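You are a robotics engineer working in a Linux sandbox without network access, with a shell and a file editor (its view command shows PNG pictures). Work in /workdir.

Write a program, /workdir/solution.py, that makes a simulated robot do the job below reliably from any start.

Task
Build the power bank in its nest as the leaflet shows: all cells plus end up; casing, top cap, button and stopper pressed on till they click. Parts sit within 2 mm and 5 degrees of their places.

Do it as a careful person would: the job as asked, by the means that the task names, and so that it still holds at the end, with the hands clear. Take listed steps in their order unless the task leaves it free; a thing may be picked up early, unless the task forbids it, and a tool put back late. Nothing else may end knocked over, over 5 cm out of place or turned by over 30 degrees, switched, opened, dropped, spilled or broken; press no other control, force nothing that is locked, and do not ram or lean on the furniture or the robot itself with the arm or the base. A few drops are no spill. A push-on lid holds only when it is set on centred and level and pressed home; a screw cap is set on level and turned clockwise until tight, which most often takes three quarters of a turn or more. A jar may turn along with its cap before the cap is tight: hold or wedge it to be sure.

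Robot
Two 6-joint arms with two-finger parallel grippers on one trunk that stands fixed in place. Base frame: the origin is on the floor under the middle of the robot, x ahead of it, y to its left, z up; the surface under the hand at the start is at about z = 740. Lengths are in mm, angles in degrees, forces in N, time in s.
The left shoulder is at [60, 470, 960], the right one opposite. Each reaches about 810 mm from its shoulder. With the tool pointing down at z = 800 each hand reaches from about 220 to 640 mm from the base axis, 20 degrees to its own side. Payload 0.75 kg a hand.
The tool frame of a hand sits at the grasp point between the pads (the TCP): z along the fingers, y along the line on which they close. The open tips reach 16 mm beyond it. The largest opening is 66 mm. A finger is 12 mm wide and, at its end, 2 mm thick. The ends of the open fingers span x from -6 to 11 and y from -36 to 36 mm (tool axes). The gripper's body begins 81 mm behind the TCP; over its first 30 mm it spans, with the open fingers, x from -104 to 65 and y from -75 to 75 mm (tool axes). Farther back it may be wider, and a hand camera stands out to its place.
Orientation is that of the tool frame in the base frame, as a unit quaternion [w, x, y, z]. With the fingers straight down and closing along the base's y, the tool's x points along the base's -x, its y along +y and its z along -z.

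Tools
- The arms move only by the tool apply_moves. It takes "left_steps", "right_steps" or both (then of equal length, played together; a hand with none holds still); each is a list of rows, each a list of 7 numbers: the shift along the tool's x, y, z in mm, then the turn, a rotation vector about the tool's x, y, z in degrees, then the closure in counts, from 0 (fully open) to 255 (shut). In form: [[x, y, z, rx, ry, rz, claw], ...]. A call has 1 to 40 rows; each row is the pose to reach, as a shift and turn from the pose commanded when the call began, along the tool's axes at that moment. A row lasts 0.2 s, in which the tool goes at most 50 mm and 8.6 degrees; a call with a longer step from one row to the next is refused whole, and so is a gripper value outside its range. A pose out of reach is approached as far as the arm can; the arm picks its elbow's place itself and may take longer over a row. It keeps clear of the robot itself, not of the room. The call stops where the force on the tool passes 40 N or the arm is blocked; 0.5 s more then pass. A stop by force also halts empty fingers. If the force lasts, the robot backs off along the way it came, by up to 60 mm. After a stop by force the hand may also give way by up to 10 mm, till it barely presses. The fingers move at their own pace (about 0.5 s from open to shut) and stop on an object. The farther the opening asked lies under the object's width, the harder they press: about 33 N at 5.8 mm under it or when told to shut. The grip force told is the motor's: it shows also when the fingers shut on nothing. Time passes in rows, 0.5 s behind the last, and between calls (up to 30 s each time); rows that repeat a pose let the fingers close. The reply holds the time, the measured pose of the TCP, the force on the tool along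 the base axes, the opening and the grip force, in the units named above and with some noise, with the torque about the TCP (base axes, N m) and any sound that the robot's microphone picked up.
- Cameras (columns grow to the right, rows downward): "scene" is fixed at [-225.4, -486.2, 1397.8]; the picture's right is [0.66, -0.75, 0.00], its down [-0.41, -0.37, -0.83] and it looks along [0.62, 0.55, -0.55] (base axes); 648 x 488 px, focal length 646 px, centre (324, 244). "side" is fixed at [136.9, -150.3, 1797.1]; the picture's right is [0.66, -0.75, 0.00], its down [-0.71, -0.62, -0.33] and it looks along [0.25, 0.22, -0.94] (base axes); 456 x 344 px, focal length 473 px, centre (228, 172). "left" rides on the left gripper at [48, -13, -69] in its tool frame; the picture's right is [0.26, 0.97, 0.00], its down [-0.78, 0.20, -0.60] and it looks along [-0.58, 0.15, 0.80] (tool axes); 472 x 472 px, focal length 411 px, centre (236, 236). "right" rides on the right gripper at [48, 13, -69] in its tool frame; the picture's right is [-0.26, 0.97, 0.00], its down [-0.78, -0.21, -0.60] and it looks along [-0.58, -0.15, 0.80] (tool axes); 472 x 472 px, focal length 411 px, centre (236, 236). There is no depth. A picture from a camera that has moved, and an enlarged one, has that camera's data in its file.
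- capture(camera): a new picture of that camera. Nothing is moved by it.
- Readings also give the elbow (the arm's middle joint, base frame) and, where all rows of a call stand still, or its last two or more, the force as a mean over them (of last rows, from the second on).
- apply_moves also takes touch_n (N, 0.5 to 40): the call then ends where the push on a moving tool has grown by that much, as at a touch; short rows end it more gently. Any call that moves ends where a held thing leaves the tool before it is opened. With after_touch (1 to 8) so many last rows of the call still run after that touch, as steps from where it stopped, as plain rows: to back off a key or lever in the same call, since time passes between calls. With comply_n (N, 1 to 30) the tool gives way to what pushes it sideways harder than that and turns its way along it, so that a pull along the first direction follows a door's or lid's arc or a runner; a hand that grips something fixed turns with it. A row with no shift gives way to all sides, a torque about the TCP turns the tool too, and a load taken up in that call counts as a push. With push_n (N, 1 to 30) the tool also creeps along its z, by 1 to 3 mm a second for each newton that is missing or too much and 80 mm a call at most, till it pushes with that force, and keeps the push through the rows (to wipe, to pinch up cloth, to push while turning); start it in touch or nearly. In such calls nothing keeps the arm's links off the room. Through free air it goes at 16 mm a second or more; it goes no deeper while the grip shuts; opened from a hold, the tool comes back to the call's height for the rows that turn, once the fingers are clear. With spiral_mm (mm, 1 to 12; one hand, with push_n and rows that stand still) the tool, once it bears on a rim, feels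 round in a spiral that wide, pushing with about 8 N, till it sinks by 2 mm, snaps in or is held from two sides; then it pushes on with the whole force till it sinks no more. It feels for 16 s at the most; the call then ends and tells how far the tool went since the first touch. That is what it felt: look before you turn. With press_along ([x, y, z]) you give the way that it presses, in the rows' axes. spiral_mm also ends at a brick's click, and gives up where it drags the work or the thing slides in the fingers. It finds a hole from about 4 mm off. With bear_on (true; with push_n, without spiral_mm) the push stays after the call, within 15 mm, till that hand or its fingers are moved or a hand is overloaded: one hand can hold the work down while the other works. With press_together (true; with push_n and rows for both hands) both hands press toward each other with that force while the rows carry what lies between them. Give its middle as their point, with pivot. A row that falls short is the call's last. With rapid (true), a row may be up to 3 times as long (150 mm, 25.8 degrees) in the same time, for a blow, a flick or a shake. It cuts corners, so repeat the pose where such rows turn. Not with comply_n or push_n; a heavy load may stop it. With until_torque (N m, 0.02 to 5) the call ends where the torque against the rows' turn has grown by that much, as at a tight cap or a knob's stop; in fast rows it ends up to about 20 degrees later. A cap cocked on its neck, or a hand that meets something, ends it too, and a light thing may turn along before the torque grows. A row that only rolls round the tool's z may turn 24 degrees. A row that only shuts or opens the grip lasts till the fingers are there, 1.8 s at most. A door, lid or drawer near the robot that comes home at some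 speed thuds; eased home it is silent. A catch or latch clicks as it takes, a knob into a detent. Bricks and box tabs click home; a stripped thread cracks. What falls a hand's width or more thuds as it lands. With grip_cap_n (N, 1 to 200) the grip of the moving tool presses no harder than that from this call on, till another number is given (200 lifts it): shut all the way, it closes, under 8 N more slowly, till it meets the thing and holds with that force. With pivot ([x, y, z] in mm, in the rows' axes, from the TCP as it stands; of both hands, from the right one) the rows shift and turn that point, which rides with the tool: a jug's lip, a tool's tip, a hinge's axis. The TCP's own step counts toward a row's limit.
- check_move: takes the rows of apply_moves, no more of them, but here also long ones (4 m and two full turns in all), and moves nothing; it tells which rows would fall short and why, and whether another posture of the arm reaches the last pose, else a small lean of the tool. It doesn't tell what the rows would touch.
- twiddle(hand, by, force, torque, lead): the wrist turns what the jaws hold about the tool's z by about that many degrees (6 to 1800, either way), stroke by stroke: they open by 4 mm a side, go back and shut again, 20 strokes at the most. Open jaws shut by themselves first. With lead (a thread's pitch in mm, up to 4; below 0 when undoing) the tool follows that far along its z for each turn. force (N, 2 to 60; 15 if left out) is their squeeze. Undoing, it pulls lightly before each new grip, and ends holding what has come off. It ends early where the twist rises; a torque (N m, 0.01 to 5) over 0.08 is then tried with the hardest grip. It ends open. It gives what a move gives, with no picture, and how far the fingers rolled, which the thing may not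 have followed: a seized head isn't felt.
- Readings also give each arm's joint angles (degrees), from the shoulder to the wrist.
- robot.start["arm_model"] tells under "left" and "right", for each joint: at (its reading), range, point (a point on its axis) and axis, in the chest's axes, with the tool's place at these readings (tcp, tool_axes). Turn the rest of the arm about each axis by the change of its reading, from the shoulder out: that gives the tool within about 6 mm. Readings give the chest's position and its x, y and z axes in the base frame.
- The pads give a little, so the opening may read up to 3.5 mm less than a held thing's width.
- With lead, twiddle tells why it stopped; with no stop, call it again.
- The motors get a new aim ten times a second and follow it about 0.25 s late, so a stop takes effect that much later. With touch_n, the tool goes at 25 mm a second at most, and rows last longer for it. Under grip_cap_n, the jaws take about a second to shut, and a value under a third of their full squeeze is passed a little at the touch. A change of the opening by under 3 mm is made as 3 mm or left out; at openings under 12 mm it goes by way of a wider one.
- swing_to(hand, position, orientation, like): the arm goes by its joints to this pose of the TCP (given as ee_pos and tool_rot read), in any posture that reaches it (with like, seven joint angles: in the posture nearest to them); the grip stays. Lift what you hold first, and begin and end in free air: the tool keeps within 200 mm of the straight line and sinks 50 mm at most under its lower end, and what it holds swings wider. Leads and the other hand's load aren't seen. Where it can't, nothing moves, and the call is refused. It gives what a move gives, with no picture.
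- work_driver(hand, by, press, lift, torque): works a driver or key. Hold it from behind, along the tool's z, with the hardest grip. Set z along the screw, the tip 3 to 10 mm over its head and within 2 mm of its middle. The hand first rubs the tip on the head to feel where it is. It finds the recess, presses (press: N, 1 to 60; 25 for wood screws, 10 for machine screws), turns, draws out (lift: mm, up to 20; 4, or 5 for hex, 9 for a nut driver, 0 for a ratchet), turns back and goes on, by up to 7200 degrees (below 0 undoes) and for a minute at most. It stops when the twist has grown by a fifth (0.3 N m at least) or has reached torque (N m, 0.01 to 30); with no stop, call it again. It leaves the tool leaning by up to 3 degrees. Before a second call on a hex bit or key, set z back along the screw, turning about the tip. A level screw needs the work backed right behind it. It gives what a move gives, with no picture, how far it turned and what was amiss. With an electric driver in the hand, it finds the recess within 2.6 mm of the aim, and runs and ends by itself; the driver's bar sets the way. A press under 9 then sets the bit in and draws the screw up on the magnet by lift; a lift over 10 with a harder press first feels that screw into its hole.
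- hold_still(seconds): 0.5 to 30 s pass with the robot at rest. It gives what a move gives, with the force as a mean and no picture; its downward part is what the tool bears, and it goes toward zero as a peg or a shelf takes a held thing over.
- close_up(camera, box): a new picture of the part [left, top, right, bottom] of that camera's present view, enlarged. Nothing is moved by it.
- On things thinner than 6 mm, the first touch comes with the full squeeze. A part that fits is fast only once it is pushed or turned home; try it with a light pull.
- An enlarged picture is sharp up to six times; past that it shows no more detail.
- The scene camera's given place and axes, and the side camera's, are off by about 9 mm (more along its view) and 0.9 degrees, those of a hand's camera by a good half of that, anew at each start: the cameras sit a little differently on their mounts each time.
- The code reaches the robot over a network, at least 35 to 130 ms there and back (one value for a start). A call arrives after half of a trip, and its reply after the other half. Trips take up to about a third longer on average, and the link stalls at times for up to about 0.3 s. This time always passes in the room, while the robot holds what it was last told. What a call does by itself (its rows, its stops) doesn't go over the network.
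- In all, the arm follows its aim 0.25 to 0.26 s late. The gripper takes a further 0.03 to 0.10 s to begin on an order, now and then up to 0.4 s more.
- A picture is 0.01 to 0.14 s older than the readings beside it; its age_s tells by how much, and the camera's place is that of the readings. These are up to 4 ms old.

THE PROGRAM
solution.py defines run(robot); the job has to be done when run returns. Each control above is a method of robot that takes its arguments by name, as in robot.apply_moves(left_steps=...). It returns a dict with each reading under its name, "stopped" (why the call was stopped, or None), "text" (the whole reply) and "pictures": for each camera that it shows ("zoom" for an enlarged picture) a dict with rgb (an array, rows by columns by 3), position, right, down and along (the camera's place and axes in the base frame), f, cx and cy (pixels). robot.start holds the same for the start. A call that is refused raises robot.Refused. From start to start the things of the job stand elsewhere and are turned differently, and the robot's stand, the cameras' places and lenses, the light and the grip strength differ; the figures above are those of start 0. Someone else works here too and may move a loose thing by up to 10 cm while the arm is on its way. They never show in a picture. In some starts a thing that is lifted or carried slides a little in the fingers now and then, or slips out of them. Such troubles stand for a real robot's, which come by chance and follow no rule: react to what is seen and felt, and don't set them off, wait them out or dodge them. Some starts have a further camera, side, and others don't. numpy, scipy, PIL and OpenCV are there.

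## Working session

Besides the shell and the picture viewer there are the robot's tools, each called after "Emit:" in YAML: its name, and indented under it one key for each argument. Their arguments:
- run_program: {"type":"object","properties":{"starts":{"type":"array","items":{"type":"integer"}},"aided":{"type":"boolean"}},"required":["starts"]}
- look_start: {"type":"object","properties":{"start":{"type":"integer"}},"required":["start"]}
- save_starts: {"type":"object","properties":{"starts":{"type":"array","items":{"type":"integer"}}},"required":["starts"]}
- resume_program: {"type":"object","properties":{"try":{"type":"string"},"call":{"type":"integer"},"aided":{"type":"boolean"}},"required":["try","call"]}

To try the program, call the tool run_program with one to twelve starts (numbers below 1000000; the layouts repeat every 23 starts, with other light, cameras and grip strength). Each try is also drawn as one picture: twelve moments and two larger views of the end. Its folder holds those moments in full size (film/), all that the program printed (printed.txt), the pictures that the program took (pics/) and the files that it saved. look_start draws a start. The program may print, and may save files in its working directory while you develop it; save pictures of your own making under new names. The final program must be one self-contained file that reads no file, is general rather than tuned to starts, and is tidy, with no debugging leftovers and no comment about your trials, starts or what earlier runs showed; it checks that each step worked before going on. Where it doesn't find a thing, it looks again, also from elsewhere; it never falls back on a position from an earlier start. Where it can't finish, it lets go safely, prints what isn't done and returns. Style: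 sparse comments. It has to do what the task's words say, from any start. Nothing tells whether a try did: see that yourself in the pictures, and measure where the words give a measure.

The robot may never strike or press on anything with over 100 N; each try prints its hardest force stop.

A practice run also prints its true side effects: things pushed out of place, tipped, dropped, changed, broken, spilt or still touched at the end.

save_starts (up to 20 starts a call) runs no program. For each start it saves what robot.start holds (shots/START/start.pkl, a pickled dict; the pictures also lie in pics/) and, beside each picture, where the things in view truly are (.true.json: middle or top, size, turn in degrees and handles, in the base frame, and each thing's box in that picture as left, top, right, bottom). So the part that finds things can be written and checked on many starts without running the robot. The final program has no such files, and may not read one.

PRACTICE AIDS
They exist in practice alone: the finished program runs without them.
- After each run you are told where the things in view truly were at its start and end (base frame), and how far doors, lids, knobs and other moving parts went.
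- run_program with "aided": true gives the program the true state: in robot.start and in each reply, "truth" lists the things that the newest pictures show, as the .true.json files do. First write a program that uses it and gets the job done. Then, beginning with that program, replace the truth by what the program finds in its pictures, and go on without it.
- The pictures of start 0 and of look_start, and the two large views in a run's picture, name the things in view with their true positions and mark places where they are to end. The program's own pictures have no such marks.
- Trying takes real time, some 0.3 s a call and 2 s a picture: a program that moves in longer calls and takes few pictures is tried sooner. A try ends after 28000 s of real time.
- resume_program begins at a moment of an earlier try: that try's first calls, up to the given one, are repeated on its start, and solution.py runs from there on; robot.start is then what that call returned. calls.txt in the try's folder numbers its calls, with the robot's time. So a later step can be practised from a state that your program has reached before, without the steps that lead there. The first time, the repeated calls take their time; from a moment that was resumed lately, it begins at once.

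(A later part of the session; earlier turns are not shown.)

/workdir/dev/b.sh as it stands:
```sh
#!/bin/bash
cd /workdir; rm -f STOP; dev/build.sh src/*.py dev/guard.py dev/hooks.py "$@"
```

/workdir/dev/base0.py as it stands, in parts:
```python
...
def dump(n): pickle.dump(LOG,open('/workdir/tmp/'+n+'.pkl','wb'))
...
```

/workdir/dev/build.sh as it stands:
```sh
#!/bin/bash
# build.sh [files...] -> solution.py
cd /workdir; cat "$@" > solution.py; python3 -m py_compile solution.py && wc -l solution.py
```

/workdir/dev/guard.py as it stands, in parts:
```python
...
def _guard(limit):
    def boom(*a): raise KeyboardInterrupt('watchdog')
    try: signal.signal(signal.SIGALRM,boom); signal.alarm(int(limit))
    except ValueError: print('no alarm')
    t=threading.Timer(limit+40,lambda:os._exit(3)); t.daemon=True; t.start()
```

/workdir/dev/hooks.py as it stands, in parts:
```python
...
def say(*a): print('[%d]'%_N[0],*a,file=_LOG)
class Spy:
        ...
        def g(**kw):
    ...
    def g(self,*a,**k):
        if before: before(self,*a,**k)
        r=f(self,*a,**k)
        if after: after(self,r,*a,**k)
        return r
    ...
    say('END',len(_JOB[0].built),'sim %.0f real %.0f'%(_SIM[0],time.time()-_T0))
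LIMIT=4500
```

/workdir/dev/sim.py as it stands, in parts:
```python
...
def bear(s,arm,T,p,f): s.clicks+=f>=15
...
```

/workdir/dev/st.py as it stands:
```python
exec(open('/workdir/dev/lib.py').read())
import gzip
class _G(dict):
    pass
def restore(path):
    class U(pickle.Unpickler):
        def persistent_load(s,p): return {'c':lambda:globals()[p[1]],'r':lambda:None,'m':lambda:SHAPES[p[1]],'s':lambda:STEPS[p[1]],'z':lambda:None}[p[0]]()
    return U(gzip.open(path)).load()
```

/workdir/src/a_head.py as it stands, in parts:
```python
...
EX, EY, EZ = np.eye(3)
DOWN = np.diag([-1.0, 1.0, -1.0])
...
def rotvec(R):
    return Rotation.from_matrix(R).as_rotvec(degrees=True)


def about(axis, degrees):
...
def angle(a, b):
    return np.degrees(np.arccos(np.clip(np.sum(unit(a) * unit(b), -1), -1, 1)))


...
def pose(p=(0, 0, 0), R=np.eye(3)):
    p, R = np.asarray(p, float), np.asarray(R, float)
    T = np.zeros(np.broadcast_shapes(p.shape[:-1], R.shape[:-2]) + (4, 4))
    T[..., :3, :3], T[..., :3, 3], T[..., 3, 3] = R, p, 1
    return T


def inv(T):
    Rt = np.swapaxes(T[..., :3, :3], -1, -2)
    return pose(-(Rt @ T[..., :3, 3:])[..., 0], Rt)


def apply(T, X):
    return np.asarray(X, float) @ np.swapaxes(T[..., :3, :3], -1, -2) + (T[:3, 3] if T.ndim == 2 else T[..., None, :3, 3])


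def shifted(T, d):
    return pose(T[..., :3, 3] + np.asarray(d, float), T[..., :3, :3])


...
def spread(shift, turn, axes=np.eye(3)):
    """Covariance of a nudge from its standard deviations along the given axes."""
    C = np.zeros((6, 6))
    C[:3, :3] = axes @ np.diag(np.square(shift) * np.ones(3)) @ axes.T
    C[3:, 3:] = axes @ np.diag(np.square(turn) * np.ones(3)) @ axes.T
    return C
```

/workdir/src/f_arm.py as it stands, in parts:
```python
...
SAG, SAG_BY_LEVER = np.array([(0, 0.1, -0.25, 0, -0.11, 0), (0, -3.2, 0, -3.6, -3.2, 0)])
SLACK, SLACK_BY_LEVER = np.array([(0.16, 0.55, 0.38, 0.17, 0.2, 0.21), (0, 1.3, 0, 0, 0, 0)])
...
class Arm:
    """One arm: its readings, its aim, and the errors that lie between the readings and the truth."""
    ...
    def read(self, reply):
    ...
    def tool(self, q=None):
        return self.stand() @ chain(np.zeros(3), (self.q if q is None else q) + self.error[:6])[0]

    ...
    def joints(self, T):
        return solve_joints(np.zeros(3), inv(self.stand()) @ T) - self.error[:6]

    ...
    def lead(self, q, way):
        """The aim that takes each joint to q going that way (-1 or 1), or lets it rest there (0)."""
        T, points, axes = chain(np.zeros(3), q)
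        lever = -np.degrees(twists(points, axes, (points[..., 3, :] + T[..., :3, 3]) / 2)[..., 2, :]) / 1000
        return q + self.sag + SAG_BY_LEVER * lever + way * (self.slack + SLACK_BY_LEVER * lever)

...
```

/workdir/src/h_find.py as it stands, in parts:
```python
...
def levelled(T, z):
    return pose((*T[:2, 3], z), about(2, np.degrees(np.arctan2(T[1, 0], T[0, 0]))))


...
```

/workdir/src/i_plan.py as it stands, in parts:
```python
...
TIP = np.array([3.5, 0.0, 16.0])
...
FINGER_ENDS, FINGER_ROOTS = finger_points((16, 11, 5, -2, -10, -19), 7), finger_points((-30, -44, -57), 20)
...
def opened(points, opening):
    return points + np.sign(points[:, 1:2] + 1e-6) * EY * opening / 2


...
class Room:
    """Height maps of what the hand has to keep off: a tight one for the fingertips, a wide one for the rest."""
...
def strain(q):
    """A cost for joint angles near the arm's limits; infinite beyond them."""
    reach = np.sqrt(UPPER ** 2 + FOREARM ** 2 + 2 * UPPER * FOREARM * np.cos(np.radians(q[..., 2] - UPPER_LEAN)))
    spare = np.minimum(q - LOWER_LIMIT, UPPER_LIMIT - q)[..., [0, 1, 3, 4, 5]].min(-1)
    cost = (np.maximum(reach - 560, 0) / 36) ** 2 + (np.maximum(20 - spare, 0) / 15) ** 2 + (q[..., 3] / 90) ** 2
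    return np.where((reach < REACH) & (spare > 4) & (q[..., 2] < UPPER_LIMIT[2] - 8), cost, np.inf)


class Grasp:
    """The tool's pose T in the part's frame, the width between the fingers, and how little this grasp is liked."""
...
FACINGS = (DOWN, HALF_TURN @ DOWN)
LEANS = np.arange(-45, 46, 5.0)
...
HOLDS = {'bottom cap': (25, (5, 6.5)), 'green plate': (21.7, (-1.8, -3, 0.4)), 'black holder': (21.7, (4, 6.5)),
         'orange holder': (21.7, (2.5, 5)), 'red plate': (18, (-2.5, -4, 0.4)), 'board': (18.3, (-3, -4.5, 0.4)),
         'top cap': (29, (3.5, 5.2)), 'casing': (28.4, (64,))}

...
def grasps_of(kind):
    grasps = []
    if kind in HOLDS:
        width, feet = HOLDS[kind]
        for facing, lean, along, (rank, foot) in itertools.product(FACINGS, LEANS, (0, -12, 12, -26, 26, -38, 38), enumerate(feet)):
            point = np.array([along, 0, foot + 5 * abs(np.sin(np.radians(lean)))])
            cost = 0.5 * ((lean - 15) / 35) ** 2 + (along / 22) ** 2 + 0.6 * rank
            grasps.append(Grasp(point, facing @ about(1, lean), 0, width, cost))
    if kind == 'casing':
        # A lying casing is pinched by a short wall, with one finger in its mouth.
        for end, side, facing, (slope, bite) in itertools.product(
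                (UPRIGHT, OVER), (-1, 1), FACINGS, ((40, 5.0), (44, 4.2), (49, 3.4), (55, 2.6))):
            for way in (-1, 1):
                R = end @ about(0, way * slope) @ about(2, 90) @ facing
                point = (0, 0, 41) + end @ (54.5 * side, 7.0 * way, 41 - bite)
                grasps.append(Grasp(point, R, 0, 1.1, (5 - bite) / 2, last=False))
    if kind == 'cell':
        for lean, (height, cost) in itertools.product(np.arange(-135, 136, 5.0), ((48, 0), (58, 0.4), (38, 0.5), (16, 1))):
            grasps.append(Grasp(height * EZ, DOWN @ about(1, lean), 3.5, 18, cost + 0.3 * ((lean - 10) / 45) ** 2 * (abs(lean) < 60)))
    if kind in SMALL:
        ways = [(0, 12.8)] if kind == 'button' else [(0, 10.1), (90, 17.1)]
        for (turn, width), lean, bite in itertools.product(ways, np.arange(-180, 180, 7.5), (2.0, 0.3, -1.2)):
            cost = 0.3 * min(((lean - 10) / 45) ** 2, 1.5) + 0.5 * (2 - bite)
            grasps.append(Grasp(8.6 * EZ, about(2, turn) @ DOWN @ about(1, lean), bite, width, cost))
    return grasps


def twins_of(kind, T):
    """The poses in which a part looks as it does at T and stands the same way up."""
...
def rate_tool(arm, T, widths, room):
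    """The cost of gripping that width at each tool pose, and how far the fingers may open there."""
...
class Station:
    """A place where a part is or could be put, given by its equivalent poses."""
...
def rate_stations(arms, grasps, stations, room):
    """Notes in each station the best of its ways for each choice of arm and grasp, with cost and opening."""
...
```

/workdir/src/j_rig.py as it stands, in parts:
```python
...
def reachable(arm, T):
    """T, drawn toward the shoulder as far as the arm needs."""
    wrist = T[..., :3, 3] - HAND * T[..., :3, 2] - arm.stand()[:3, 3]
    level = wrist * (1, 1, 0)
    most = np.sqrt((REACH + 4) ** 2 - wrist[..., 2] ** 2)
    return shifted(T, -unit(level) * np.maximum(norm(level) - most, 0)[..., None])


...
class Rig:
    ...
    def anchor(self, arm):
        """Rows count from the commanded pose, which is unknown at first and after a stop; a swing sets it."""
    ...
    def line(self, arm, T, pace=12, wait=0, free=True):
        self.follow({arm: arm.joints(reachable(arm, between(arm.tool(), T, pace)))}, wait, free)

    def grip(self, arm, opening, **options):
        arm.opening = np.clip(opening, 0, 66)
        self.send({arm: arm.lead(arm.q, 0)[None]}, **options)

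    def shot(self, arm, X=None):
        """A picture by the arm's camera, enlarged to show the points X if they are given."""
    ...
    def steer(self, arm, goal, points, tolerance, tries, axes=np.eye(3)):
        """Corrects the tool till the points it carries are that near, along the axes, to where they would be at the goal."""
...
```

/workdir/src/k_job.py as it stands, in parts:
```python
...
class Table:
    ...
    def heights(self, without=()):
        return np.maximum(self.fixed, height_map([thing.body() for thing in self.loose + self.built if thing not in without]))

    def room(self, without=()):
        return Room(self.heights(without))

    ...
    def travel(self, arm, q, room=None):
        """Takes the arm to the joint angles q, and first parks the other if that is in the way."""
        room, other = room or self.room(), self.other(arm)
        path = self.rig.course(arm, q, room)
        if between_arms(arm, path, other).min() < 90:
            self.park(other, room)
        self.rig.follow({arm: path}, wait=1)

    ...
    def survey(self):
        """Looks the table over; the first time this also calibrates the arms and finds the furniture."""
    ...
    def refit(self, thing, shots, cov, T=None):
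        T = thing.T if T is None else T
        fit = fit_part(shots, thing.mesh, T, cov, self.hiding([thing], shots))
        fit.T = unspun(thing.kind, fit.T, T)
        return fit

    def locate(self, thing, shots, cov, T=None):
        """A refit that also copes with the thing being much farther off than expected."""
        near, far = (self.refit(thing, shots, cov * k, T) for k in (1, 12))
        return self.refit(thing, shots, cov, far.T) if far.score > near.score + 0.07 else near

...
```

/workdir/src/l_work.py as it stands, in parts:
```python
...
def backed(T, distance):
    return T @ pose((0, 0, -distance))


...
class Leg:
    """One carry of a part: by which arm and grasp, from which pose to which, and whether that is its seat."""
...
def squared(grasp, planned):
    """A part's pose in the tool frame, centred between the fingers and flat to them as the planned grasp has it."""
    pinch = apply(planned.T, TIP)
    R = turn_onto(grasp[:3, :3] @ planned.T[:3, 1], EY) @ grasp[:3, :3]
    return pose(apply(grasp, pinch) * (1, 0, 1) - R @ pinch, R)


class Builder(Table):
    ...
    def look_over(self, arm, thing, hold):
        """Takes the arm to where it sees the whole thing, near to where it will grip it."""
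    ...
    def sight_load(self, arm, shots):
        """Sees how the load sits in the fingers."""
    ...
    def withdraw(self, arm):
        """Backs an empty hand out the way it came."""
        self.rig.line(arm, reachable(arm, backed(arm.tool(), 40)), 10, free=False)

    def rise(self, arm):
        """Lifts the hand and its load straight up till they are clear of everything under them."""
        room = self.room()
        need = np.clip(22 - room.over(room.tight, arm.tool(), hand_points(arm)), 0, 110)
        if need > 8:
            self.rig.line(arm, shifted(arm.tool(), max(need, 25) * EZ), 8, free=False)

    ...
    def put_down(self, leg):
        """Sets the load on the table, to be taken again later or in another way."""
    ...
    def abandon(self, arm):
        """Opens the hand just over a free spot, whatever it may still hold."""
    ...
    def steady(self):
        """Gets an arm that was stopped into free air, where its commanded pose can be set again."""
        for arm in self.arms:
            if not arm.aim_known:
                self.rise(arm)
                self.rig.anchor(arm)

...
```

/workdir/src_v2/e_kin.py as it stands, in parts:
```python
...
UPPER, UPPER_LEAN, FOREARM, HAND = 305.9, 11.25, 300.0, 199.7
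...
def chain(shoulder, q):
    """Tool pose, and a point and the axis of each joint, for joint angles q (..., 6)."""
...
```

View /workdir/tmp/m1.png

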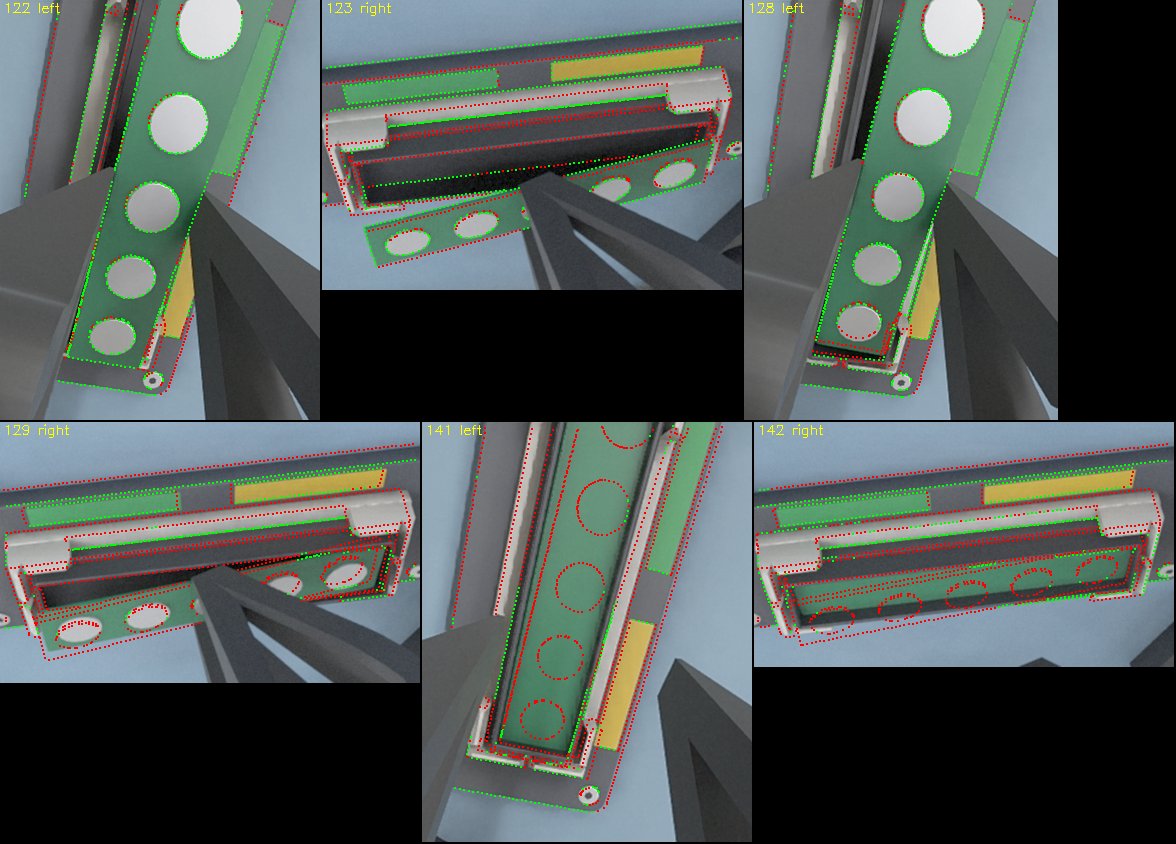

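```bash
cd /workdir; awk '/ABANDON/{p=1} p' runs/032_start40/log.txt | grep -vE "stack|LOOK|STOCK" | grep -A16 "PICK" | grep -E "PICK|locate|grip_cap|DIP|TROUBLE" | sed 's/  */ /g' | cut -c1-190 | head -60; grep -c "slipped" runs/032_start*/log.txt; grep -h "left the tool" runs/032_start*/log.txt | cut -c1-120 | head
```

```text
[532] PICK red plate left cost 3.7 last at [0. 0. 1.3] z [-0.17 0. -0.98] 32.0 32.0
[534] locate red plate s0.92 n449 moved [-0.3 0.8 1.6 1.1 -0. 0.1] [316.9 150.5 743.1] yaw -91.0 tilt 1.9 TRUE [319, 151, 741] yaw -91 tilt 0
[538] DIP
 540 t768 l n1 [318.9, 145.2, 755.5] F [0.3, 0.1, -0.3] w 23.1 0.2 {'grip_cap_n': 5}
 541 t769 l n1 [318.9, 145.2, 755.6] F [0.4, -2.0, 0.3] w 18.4 4.3 {'grip_cap_n': 5}
[543] locate red plate s0.84 n527 moved [-0.2 -0. -0.2 -0.1 1.2 -0.1] [316. 150.2 768. ] yaw -91.4 tilt 1.0 TRUE [319, 150, 767] yaw -91 tilt 0
[545] locate red plate s0.80 n528 moved [-0. 0.3 0.1 -0.5 0.4 0.1] [519.9 125.2 847.5] yaw 89.9 tilt 0.9 TRUE [522, 127, 846] yaw 90 tilt 1
[578] PICK board left cost 5.0 last at [-12. 0. -0.1] z [ 0.57 0. -0.82] 32.3 32.3
[581] locate board s0.67 n331 moved [-1.4 0.2 -0.1 0.3 -0.1 -0. ] [445.7 -82.1 758.4] yaw -88.6 tilt 0.3 TRUE [449, -82, 758] yaw -88 tilt 0
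[581] locate board s0.52 n322 moved [ -1.4 0.1 -0.5 -0. -0.5 180. ] [445.7 -82.2 758. ] yaw 91.4 tilt 0.3 TRUE [449, -82, 758] yaw -88 tilt 0
 590 t829 l n1 [445.7, -64.2, 764.1] F [4.7, -4.8, -0.3] w 18.4 3.8 {'grip_cap_n': 5}
[592] locate board s0.63 n402 moved [-0.2 -0.5 0.7 -0.2 -0.7 -0.7] [444.2 -79.9 781.4] yaw -87.8 tilt 0.5 TRUE [448, -79, 782] yaw -88 tilt 1
[594] locate board s0.63 n402 moved [ 0. 0. -0. -0. 0. 0.] [521.6 124.4 850.9] yaw -90.0 tilt 0.1 TRUE [524, 125, 851] yaw -90 tilt 1
[707] PICK board left cost 5.7 last at [0. 0. 1.3] z [ 0.17 -0. -0.98] 25.3 32.3
[709] locate board s0.75 n496 moved [ 0.8 -0.3 0.9 -0.5 -0. 0.1] [540. 237.5 746.7] yaw -90.9 tilt 2.1 TRUE [542, 240, 745] yaw -91 tilt 0
[709] locate board s0.57 n502 moved [ 0.7 -0.3 0.3 4.9 -0.3 -179.8] [540. 237.5 746.1] yaw 89.1 tilt 1.2 TRUE [542, 240, 745] yaw -91 tilt 0
[715] DIP
 717 t961 l n1 [543.1, 245.2, 757.7] F [-1.9, -0.1, -1.5] w 17.0 0.0 {'grip_cap_n': 5}
 718 t962 l n1 [543.1, 245.2, 758.2] F [-1.6, 0.6, 0.9] w 3.1 21.3 {'grip_cap_n': 5}
[720] TROUBLE Lost('the board is not where it was') in ['pick', 'lose']
[766] PICK board left cost 3.8 last at [0. 0. 0.4] z [ 0. 0. -1.] 32.3 32.3
[768] locate board s0.38 n477 moved [0.7 1. 0.7 0.3 0.1 0.9] [538.5 212.7 747.3] yaw 87.8 tilt 1.8 TRUE [542, 240, 745] yaw -92 tilt 0
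[768] locate board s0.31 n476 moved [ 0.5 -1.7 1. 4.3 -3.7 -179.1] [538.4 209.9 747.6] yaw -92.2 tilt 1.5 TRUE [542, 240, 745] yaw -92 tilt 0
[780] DIP
[809] PICK board left cost 5.2 last at [12. 0. 0.8] z [-0.09 0. -1. ] 25.3 32.3
[811] locate board s0.36 n448 moved [ 0.1 0.9 0.8 0.1 -0.5 -0.3] [538. 208.3 746.3] yaw 88.3 tilt 2.7 TRUE [541, 239, 745] yaw -92 tilt 0
[811] locate board s0.30 n447 moved [ -0. -1.5 1.5 -5.7 -3. 179.6] [537.9 205.9 747. ] yaw -91.8 tilt 1.9 TRUE [541, 239, 745] yaw -92 tilt 0
[821] DIP
 823 t1090 l n1 [540.9, 217.6, 758.2] F [-1.0, 0.3, -0.9] w 13.3 0.1 {'grip_cap_n': 5}
 824 t1090 l n1 [541.1, 217.5, 758.2] F [-2.7, 1.3, -0.1] w 9.2 14.6 {'grip_cap_n': 5}
[850] PICK board left cost 5.7 last at [0. 0. 1.3] z [ 0.17 -0. -0.98] 25.3 32.3
[852] locate board s0.78 n490 moved [ 0.6 -0.6 0.7 -0.4 0.3 0.1] [540.6 236.5 746.3] yaw -90.7 tilt 2.2 TRUE [543, 239, 745] yaw -91 tilt 0
[852] locate board s0.58 n505 moved [ 0.6 -0.6 0.4 6.8 -0.3 -179.8] [540.6 236.5 746. ] yaw 89.3 tilt 1.9 TRUE [543, 239, 745] yaw -91 tilt 0
[860] DIP
 862 t1138 l n1 [544.2, 242.9, 757.9] F [1.9, -0.6, -1.3] w 17.0 0.2 {'grip_cap_n': 5}
 863 t1139 l n1 [544.7, 242.7, 758.1] F [4.3, -1.6, 4.2] w 2.7 20.9 {'grip_cap_n': 5}
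[934] PICK board left cost 4.1 last at [-12. 0. 1.7] z [ 0.26 -0. -0.97] 32.3 32.3
[936] locate board s0.30 n424 moved [ 1.4 -0.2 -0.9 -0.2 -0.1 1.3] [539.1 199.4 747.1] yaw -94.0 tilt 4.0 TRUE [544, 238, 745] yaw -94 tilt 0
[936] locate board s0.31 n429 moved [ 1.4 -0. -1.1 6.3 -10.3 -178.2] [539.2 199.6 746.9] yaw 86.0 tilt 4.0 TRUE [544, 238, 745] yaw -94 tilt 0
[936] PICK board left cost 5.2 last at [0. 0. 1.3] z [-0.17 0. -0.98] 25.3 32.3
[938] locate board s0.31 n468 moved [-0.2 2.6 0.6 0.5 0.1 -0.2] [539. 202.2 747.5] yaw 85.9 tilt 3.5 TRUE [544, 238, 745] yaw -94 tilt 0
[938] locate board s0.31 n466 moved [ -0.2 2.6 0.3 -7.1 10.1 179.4] [539. 202.2 747.2] yaw -94.2 tilt 3.9 TRUE [544, 238, 745] yaw -94 tilt 0
[943] DIP
 945 t1246 l n1 [538.5, 203.0, 758.0] F [4.2, -2.0, -1.4] w 9.9 0.1 {'grip_cap_n': 5}
 946 t1246 l n1 [538.4, 203.0, 758.1] F [0.9, 0.3, -0.3] w 5.4 7.3 {'grip_cap_n': 5}
[948] TROUBLE Lost('the board is not where it was') in ['pick', 'lose']
[972] PICK board left cost 3.9 last at [0. 0. 0.4] z [ 0. 0. -1.] 32.3 32.3
[974] locate board s0.38 n482 moved [0.9 0.9 0.5 0.1 0.4 0.5] [538.3 211.6 747.1] yaw 85.0 tilt 1.1 TRUE [543, 239, 745] yaw -95 tilt 0
[974] locate board s0.31 n480 moved [ 0.6 -1.8 0.8 4.4 -1.9 -179.4] [538. 208.9 747.4] yaw -95.0 tilt 1.5 TRUE [543, 239, 745] yaw -95 tilt 0
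[979] DIP
 981 t1291 l n1 [540.2, 209.6, 757.4] F [-4.5, 1.6, 0.2] w 16.7 0.0 {'grip_cap_n': 5}
 982 t1292 l n1 [540.3, 209.5, 757.6] F [1.0, -1.4, -0.6] w 4.8 29.9 {'grip_cap_n': 5}
[984] TROUBLE Lost('the board is not where it was') in ['pick', 'lose']
runs/032_start23/log.txt:0
runs/032_start24/log.txt:0
runs/032_start28/log.txt:0
runs/032_start30/log.txt:0
runs/032_start32/log.txt:0
runs/032_start36/log.txt:0
runs/032_start40/log.txt:1
runs/032_start43/log.txt:0
   855 t1158 l n5 [372.1, 49.4, 751.9] F [1.0, -1.2, 1.1] w 2.6 24.4  EXTRA stopped in row 2 (left hand): the held thing
[855] TROUBLE Trouble('the arm was stopped: stopped in row 2 (left hand): the held thing left the tool; the commanded po
   783 t1043 l n5 [539.8, 210.4, 764.7] F [4.7, -2.2, -0.1] w 0.0 26.2  EXTRA stopped in row 3 (left hand): the held thi
[783] TROUBLE Trouble('the arm was stopped: stopped in row 3 (left hand): the held thing left the tool; the commanded po
```

```bash
cd /workdir; cat > dev/t50.py <<'E'
exec(open('/workdir/dev/st.py').read())
for s in (23,24,28,30,32,36,40):
    fs=sorted(glob.glob('/workdir/runs/032_start%d/st/*.pkl'%s))
    for f in (fs[len(fs)//4],fs[len(fs)//2],fs[-1]):
        j=restore(f); print(s,f[-8:-4],*[np.r_[a.sag-SAG,a.slack-SLACK].round(2) for a in j.arms])
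E
OMP_NUM_THREADS=1 timeout 200 python3 dev/t50.py; ls tmp/*.pkl | head -50 | tr '\n' ' '; cat dev/x12.py dev/x13.py | head -60
```

```text
23 0183 [-0.05  0.11 -0.17  0.01  0.08 -0.11  0.02 -0.07  0.06 -0.01  0.05  0.09] [-0.03  0.   -0.02 -0.01  0.08  0.03  0.03 -0.04  0.06  0.01  0.04 -0.04]
23 0389 [-0.04  0.23 -0.25  0.04  0.19 -0.08  0.03 -0.04  0.02 -0.04 -0.03  0.05] [ 0.   -0.01  0.06  0.08  0.04 -0.05  0.03 -0.05 -0.02  0.1   0.09  0.04]
23 0891 [-0.23  0.75 -0.57  0.29  0.34 -0.4   0.39  0.5   0.49  0.35  0.62  0.41] [ 0.17 -0.    0.07  0.03  0.1   0.11 -0.06 -0.03  0.04  0.04  0.11 -0.06]
24 0075 [-0.02  0.05 -0.03  0.01  0.01 -0.06 -0.02 -0.06  0.16  0.04  0.06 -0.06] [-0.06  0.03 -0.07  0.04  0.04 -0.03  0.01  0.    0.07 -0.   -0.01 -0.01]
24 0268 [-0.06 -0.   -0.04  0.07  0.05 -0.11  0.07 -0.09  0.14  0.04  0.04  0.03] [ 0.07  0.08 -0.07  0.04  0.04  0.07  0.03 -0.15  0.08  0.   -0.03  0.  ]
24 0480 [-0.05  0.24 -0.39  0.07  0.24 -0.09 -0.04 -0.09  0.24 -0.08  0.04 -0.06] [ 0.03  0.14 -0.17  0.05  0.08  0.07 -0.07 -0.14  0.03  0.01 -0.06 -0.08]
28 0262 [-0.08  0.11 -0.18 -0.05  0.15 -0.02 -0.08 -0.01  0.   -0.    0.04 -0.09] [-0.03  0.11 -0.08  0.02  0.04 -0.03  0.01  0.04  0.3  -0.01 -0.02 -0.07]
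28 0492 [-0.06  0.09 -0.17  0.02  0.15 -0.02 -0.01  0.06  0.14  0.06  0.1  -0.02] [-0.05  0.11 -0.18  0.02  0.08 -0.06 -0.02  0.05  0.23  0.   -0.02 -0.15]
28 1541 [ 0.    0.06 -0.18 -0.03  0.1   0.    0.   -0.02  0.11 -0.01 -0.05  0.07] [ 0.13  0.75  0.25  0.37 -0.44 -0.15  0.02  0.13  0.37  0.18  0.17  0.23]
30 0174 [-0.04 -0.03 -0.08  0.01  0.09 -0.06  0.02 -0.1   0.05  0.02  0.02 -0.01] [-0.04  0.09 -0.07 -0.03  0.08  0.01  0.02 -0.06  0.14  0.05 -0.04  0.02]
30 0351 [ 0.02 -0.07  0.02  0.05  0.03 -0.01  0.07 -0.12  0.12  0.04  0.14  0.05] [ 0.03  0.09 -0.23 -0.08  0.15  0.12 -0.03 -0.04  0.09 -0.01  0.   -0.09]
30 0660 [-0.01 -0.03 -0.07  0.05  0.14 -0.04  0.04 -0.02  0.08  0.06  0.1   0.09] [ 0.09  0.12 -0.2  -0.11  0.19  0.18 -0.06 -0.07  0.07 -0.03 -0.04 -0.06]
32 0247 [ 0.01  0.1  -0.1   0.07  0.06 -0.11  0.03  0.02  0.09 -0.02  0.01 -0.1 ] [-0.01 -0.01 -0.02 -0.02 -0.    0.11  0.02  0.04  0.19 -0.05  0.09  0.01]
32 0551 [ 0.08  0.11 -0.07  0.04  0.08  0.    0.12 -0.01  0.09 -0.   -0.03 -0.05] [ 0.07 -0.   -0.17 -0.14  0.1   0.23  0.05  0.05  0.11  0.02 -0.01 -0.07]
32 1086 [ 0.14  0.31  0.18  0.03 -0.3   0.    0.05  0.14  0.13  0.3   0.33 -0.06] [ 0.07 -0.03 -0.13 -0.13  0.19  0.14  0.01 -0.17  0.01 -0.05  0.01  0.04]
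36 0195 [-0.05 -0.01 -0.04  0.08  0.04 -0.11 -0.03 -0.05  0.04  0.04  0.07 -0.02] [ 0.02  0.07 -0.1  -0.01  0.06  0.01 -0.   -0.09  0.02  0.02 -0.06 -0.05]
36 0373 [-0.03 -0.09  0.08  0.18  0.02 -0.18 -0.02 -0.1  -0.02  0.1   0.01 -0.06] [ 0.02 -0.09  0.05  0.05  0.08  0.03 -0.01 -0.07 -0.05  0.07  0.03  0.05]
36 0611 [-0.11  0.03  0.    0.13  0.02 -0.28  0.02 -0.2  -0.05  0.03  0.03  0.01] [-0.05 -0.    0.19  0.08 -0.07  0.09 -0.01 -0.14 -0.02  0.02 -0.08  0.01]
40 0203 [-0.03 -0.06  0.1  -0.03 -0.12 -0.08  0.02 -0.04  0.04 -0.04  0.03 -0.08] [-0.07  0.06 -0.02 -0.01  0.08 -0.01  0.09 -0.06  0.03  0.04 -0.    0.07]
40 0383 [-0.13 -0.01 -0.01  0.07  0.   -0.19 -0.    0.01  0.05 -0.   -0.04 -0.06] [-0.04  0.07 -0.13  0.01  0.15  0.05  0.01 -0.05  0.02  0.11  0.02  0.11]
40 0972 [-0.    0.11 -0.05  0.    0.01 -0.02 -0.05 -0.07  0.01 -0.05  0.   -0.06] [-0.26  0.58 -0.52  0.16  0.45 -0.03 -0.07 -0.1   0.03  0.05  0.05 -0.08]
tmp/bundle.pkl tmp/bundle1.pkl tmp/bundle2.pkl tmp/cal0.pkl tmp/cal1.pkl tmp/cal10.pkl tmp/cal11.pkl tmp/cal12.pkl tmp/cal13.pkl tmp/cal14.pkl tmp/cal15.pkl tmp/cal16.pkl tmp/cal17.pkl tmp/cal18.pkl tmp/cal19.pkl tmp/cal2.pkl tmp/cal20.pkl tmp/cal21.pkl tmp/cal22.pkl tmp/cal3.pkl tmp/cal4.pkl tmp/cal5.pkl tmp/cal6.pkl tmp/cal7.pkl tmp/cal8.pkl tmp/cal9.pkl tmp/det0.pkl tmp/det1.pkl tmp/det10.pkl tmp/det11.pkl tmp/det12.pkl tmp/det13.pkl tmp/det14.pkl tmp/det15.pkl tmp/det16.pkl tmp/det17.pkl tmp/det18.pkl tmp/det19.pkl tmp/det2.pkl tmp/det20.pkl tmp/det21.pkl tmp/det22.pkl tmp/det3.pkl tmp/det4.pkl tmp/det5.pkl tmp/det6.pkl tmp/det7.pkl tmp/det8.pkl tmp/det9.pkl tmp/e1.pkl def run(robot):
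    _guard(200)
    st=pickle.load(open('/workdir/shots/22/start.pkl','rb')); out={}
    for cam in st['pictures']:
        if cam in('left','right'): continue
        v=View(st['pictures'][cam]); u=v.project(np.array([[490,78,790.]]))[0]; h=100*v.f/norm(v.T[:3,3]-(490,78,790))
        r=robot.close_up(camera=cam,box=[int(u[0]-h),int(u[1]-h*.75),int(u[0]+h),int(u[1]+h*.75)]); p=r['pictures']['zoom']; out[cam]=p
        print(cam,p['rgb'].shape,{k:v for k,v in p.items() if k!='rgb'},r['text'][:200])
    robot.capture(camera='scene')
    pickle.dump(out,open('z.pkl','wb'))
def run(robot):
    _guard(500); robot=Spy(robot); job=restore(robot,'/workdir/runs/023_start3/s3.pkl',3); rig=job.rig; rig.take(robot.start); L=[]
    K0=np.array([60,350,250,15,40,10])*1000*np.pi/180
    spots=free_spots(job.heights(),job.area,24,(400,0),14); say(np.array(spots))
    for arm,ways in zip(job.arms,(((0,0),(25,-70)),((0,60),(30,0)))):
        for k,(lean,yaw) in enumerate(ways):
            R=about(2,yaw)@DOWN@about(1,-lean*0+lean)
            c=[pose(s+2*EZ-R@TIP,R) for s in spots]; c=[T for T in c if strain(arm.joints(T))<2 and job.room().for_hand(T,0)>10]
            T=c[0] if k==0 else c[-1]; arm.opening=0
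            job.travel(arm,arm.joints(shifted(T,25*EZ))); rig.line(arm,T,6); rig.line(arm,shifted(T,-4*EZ),3,free=False); q0=arm.q.copy()
            for F in [(0,0,5),(0,0,10),(0,0,16),(0,0,22),(4,0,22),(-4,0,22),(0,4,22),(0,-4,22),(0,0,22),(0,0,14),(0,0,7),(0,0,0)]:
                Tt,p,ax=chain(arm.shoulder,q0); J=twists(p,ax,apply(Tt,TIP))[:3]*180/np.pi
                aim=q0+arm.sag-(J.T@F)/K0
                ok=rig.send({arm:np.linspace(arm.aim,aim,4)[[1,2,3,3,3]]}); r=rig.reply
                L.append(dict(arm=arm.name,k=k,F=F,aim=arm.aim.copy(),q=arm.q.copy(),q0=q0,sag=arm.sag.copy(),f=arm.force,t=r[arm.name+'_ft_torque'],ok=ok,sh=arm.shoulder))
            rig.line(arm,shifted(T,30*EZ),10)
    pickle.dump(L,open('K.pkl','wb'))
```

```bash
cd /workdir; cp -r src src_v3; grep -h "out of reach" runs/032_start23/log.txt runs/032_start32/log.txt | cut -c1-420 | head -4; for k in "bottom cap" "green plate" "black holder" cell "orange holder" "red plate" board casing "top cap" button stopper; do echo -n "$k: "; grep -h -A4 "PICK $k" runs/03[012]_start*/log.txt | grep "locate $k" | grep -o " s0\.[0-9]*" | tr -d ' s' | sort -n | awk '{a[NR]=$1} END{print NR, a[1], a[int(NR*.1)+1], a[int(NR*.25)+1], a[int(NR/2)+1], a[NR]}'; done; grep -E "PICK|PUT|STOCK" runs/032_start43/log.txt | cut -c1-330 | head -8
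```

```text
   758 t947 l n13 [239.0, 124.4, 810.2] F [1.6, 5.3, 5.5] w 65.7 0.1  EXTRA left hand out of reach, approached as far as the arm can: row 9 (row 9: the arm would meet the robot's body; short by 5.0 mm and 4.0 degrees)
   772 t974 l n13 [240.8, 123.9, 808.4] F [0.7, 5.5, 6.3] w 65.7 0.1  EXTRA left hand out of reach, approached as far as the arm can: row 9 (row 9: the arm would meet the robot's body; short by 4.0 mm and 3.0 degrees)
   786 t1000 l n13 [241.8, 122.8, 807.4] F [0.9, 5.0, 6.0] w 65.5 0.1  EXTRA left hand out of reach, approached as far as the arm can: row 9 (row 9: the arm would meet the robot's body; short by 5.0 mm and 4.0 degrees)
   800 t1026 l n13 [240.8, 123.4, 808.7] F [0.0, 5.3, 5.8] w 65.7 0.0  EXTRA left hand out of reach, approached as far as the arm can: row 9 (row 9: the arm would meet the robot's body; short by 4.0 mm and 3.0 degrees)
bottom cap: 8 0.72 0.72 0.72 0.75 0.90
green plate: 15 0.15 0.18 0.25 0.61 0.94
black holder: 7 0.19 0.19 0.44 0.61 0.71
cell: 42 0.14 0.37 0.64 0.69 0.81
orange holder: 97 0.53 0.67 0.68 0.68 0.73
red plate: 6 0.88 0.88 0.90 0.92 0.95
board: 64 0.30 0.31 0.38 0.59 0.86
casing: 18 0.03 0.42 0.55 0.67 0.73
top cap: 4 0.51 0.51 0.53 0.74 0.75
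button: 2 0.63 0.63 0.63 0.68 0.68
stopper: 3 0.59 0.59 0.59 0.62 0.77
[44] STOCK 15 red plate [ 554 -263  754] 2; green plate [425 224 754] 2; orange holder [414   9 748] 1; top cap [ 488 -398  749] 4; bottom cap [353 272 752] 2; cell [ 614 -456  774] 0; black holder [630 -40 746] 0; casing [565 185 760] 90; button [ 559 -362  752] 3; board [ 498 -266  758] 2; stopper [ 371 -100  751] 178; cell [5
[57] PICK orange holder right cost 6.4 ASIDE [404.  -8. 740.] at [0.  0.  4.2] z [-0.34  0.   -0.94] 35.7 35.7
[69] PUT orange holder
[76] PICK orange holder left cost 6.4 ASIDE [404.  -8. 740.] at [0.  0.  4.2] z [-0.34  0.   -0.94] 35.7 35.7
[88] PUT orange holder
[95] PICK orange holder left cost 6.3 ASIDE [404.  -8. 740.] at [0.  0.  4.2] z [-0.34  0.   -0.94] 35.7 35.7
[106] PUT orange holder
[113] PICK orange holder left cost 6.3 ASIDE [404.  -8. 740.] at [0.  0.  4.2] z [-0.34  0.   -0.94] 35.7 35.7
```

```bash
cd /workdir; python3 - <<'E'
import re
def sub(f,a,b):
    s=open(f).read(); assert a in s,(f,a); open(f,'w').write(s.replace(a,b))
sub('src/i_plan.py',"'red plate': (18, (-2.5, -4, 0.4)), 'board': (18.3, (-3, -4.5, 0.4)),\n         'top cap'","'red plate': (18, (-2, -3.5, 0.4)),\n         'top cap'")
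sub('src/i_plan.py',"    if kind == 'casing':\n        # A lying","""    if kind == 'board':
        # The board is held by one of its sockets.
        for facing, lean, (along, width, cost) in itertools.product(FACINGS, LEANS, ((-3, 3.8, 0), (-28, 6.35, 0.8))):
            point = np.array([along, 0, 2.6 + 5 * abs(np.sin(np.radians(lean)))])
            grasps.append(Grasp(point, facing @ about(1, lean), 0, width, cost + 0.5 * ((lean - 15) / 35) ** 2))
    if kind == 'casing':
        # A lying""")
E
cat > dev/x30.py <<'E'
_MOVES=[]
_send=Rig.send
def send(self,aims,**o):
    b={a:(a.q.copy(),a.aim.copy()) for a in aims}
    try: _send(self,aims,**o)
    finally:
        for a in aims: _MOVES.append((_N[0],a.name,sys._getframe(1).f_code.co_name,sys._getframe(2).f_code.co_name,len(aims[a]),*b[a],a.q.copy(),a.aim.copy(),bool(a.load)))
Rig.send=send
Arm.learn=lambda s,w:0
def scan(robot):
    rig=Rig(robot); arm=rig.arms[0]; rig.anchor(arm); out=[]; rng=np.random.default_rng(int(os.getcwd().split('start')[-1]))
    while len(out)<330:
        R=about(2,rng.uniform(-180,180))@about(1,rng.uniform(0,62)); R=R@about(2,rng.uniform(-180,180))@DOWN
        T=pose((rng.uniform(200,380),rng.uniform(-150,520),rng.uniform(755,880)),R); q=arm.joints(T)
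        w=T[:3,3]-HAND*T[:3,2]
        if not np.isfinite(strain(q)) or w[0]>300: continue
        D=inv(chain(arm.shoulder,arm.aim)[0])@T
        try: r=robot._r.check_move(left_steps=[[*D[:3,3],*rotvec(D[:3,:3]),0]])
        except robot.Refused as e: r={'text':'REFUSED '+str(e)}
        out.append((T,q,r['text']))
    pickle.dump(out,open('scan.pkl','wb'))
def take(job,thing,pick_rule,force):
    rig=job.rig; grasps=[g for g in grasps_of(thing.kind) if pick_rule(g)]
    st=Station(twins_of(thing.kind,thing.T)); rate_stations(job.arms,grasps,[st],job.room([thing]))
    if not np.isfinite(st.cost).any(): say('NO GRASP',thing.kind); return
    leg=Leg(thing,job.arms,grasps,[(st,st,st.cost.argmin())],st.cost.min()); arm=leg.arm
    thing.T=leg.start; job.look_over(arm,thing,leg.hold); q=arm.q; rig.anchor(arm); say('ANCHOR',arm.q-q)
    shots=[rig.shot(arm)]; thing.T=job.locate(thing,shots,spread((2,2,1.2),(1,1,2))).T
    rig.line(arm,reachable(arm,backed(thing.T@leg.hold,24)),18,wait=1); shots.append(rig.shot(arm))
    thing.T=job.refit(thing,shots,spread(1,(0.5,0.5,1))).T; goal=thing.T@leg.hold
    rig.grip(arm,leg.opening); rig.line(arm,backed(goal,1),6)
    rig.steer(arm,goal,opened(np.array([TIP+EY*.1,TIP-EY*.1]),leg.opening),(1.5,1.0,0.6),8,levelled(goal,0)[:3,:3])
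    if force: rig.bear(arm,shifted(arm.tool(),-1*EZ),TIP,force)
    taken=inv(arm.tool())@thing.T; arm.opening=0
    for _ in range(4):
        rig.send({arm:(arm.aim if force else arm.lead(arm.q,0))[None]},grip_cap_n=15 if thing.kind=='board' else 5)
        if arm.squeeze>2.5: break
    say('GRIPPED',thing.kind,'force',force,'lean %.0f'%angle(goal[:3,2],-EZ),'w',arm.width,arm.squeeze,'want',leg.grasp.width)
    if not -2.5<arm.width-leg.grasp.width<3: rig.grip(arm,leg.opening); job.withdraw(arm); say('MISSED'); return
    job.loose.remove(thing); arm.load,arm.grasp,job.leg=thing,squared(taken,leg.grasp),leg
    job.rise(arm); job.sight_load(arm,[rig.shot(arm)]); say('HELD tips at',apply(inv(arm.grasp),TIP).round(1),arm.width)
    spots=job.spots(job.heights(),58,(380,200*arm.side)); 
    for sp in spots:
        for yaw in (0,30,-30,60,-60,90,-90):
            leg.end=pose(sp,about(2,yaw)@levelled(thing.T,0)[:3,:3])
            if rate_tool(arm,(leg.end@leg.grasp.T)[None],np.array([leg.grasp.width]),Room(job.heights(),job.heights()-5))[0][0]<3: break
        else: continue
        break
    job.travel(arm,arm.joints(reachable(arm,shifted(leg.end,110*EZ)@inv(arm.grasp))))
    leg.release=leg.grasp.width+14; job.put_down(leg); say('DOWN')
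def run(robot):
    _guard(640); robot=Spy(robot); s=int(os.getcwd().split('start')[-1])
    try:
        if s>=1000: return scan(robot)
        job=Builder(robot); job.steady(); job.survey()
        lean=lambda g:angle(g.T[:3,2],-EZ); flat=lambda g:apply(g.T,FINGER_ENDS)[:,2].min()>0
        B=lambda w:('board',lambda g:g.width==w,0)
        first=lambda k:(k,lambda g:not flat(g),0); again=lambda k,f,l=0:(k,lambda g:flat(g) and abs(lean(g)-l)<6,f)
        R,G='red plate','green plate'
        plan=[[B(3.8),B(3.8),B(6.35),B(3.8),B(6.35),first(R),again(R,3),again(R,3)],
              [first(R),again(R,3),again(R,6),again(R,3,20),again(R,1.5),again(R,3),B(3.8),B(6.35)],
              [first(G),again(G,3),again(G,6),again(G,3,20),again(G,1.5),again(G,3),B(3.8),B(6.35)]][s%3]
        for k,rule,f in plan:
            try: take(job,next(t for t in job.loose if t.kind==k),rule,f)
            except Trouble as e: say('TROUBLE',e); job.steady(); [job.abandon(a) for a in job.arms if a.load]; job.survey()
    except KeyboardInterrupt as e: print('aborted',e)
    finally: pickle.dump(_MOVES,open('moves.pkl','wb'))
E
sed -i 's/^LIMIT=4500/LIMIT=2200/' dev/hooks.py; dev/b.sh dev/x30.py
```

```text
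2680 solution.py
```

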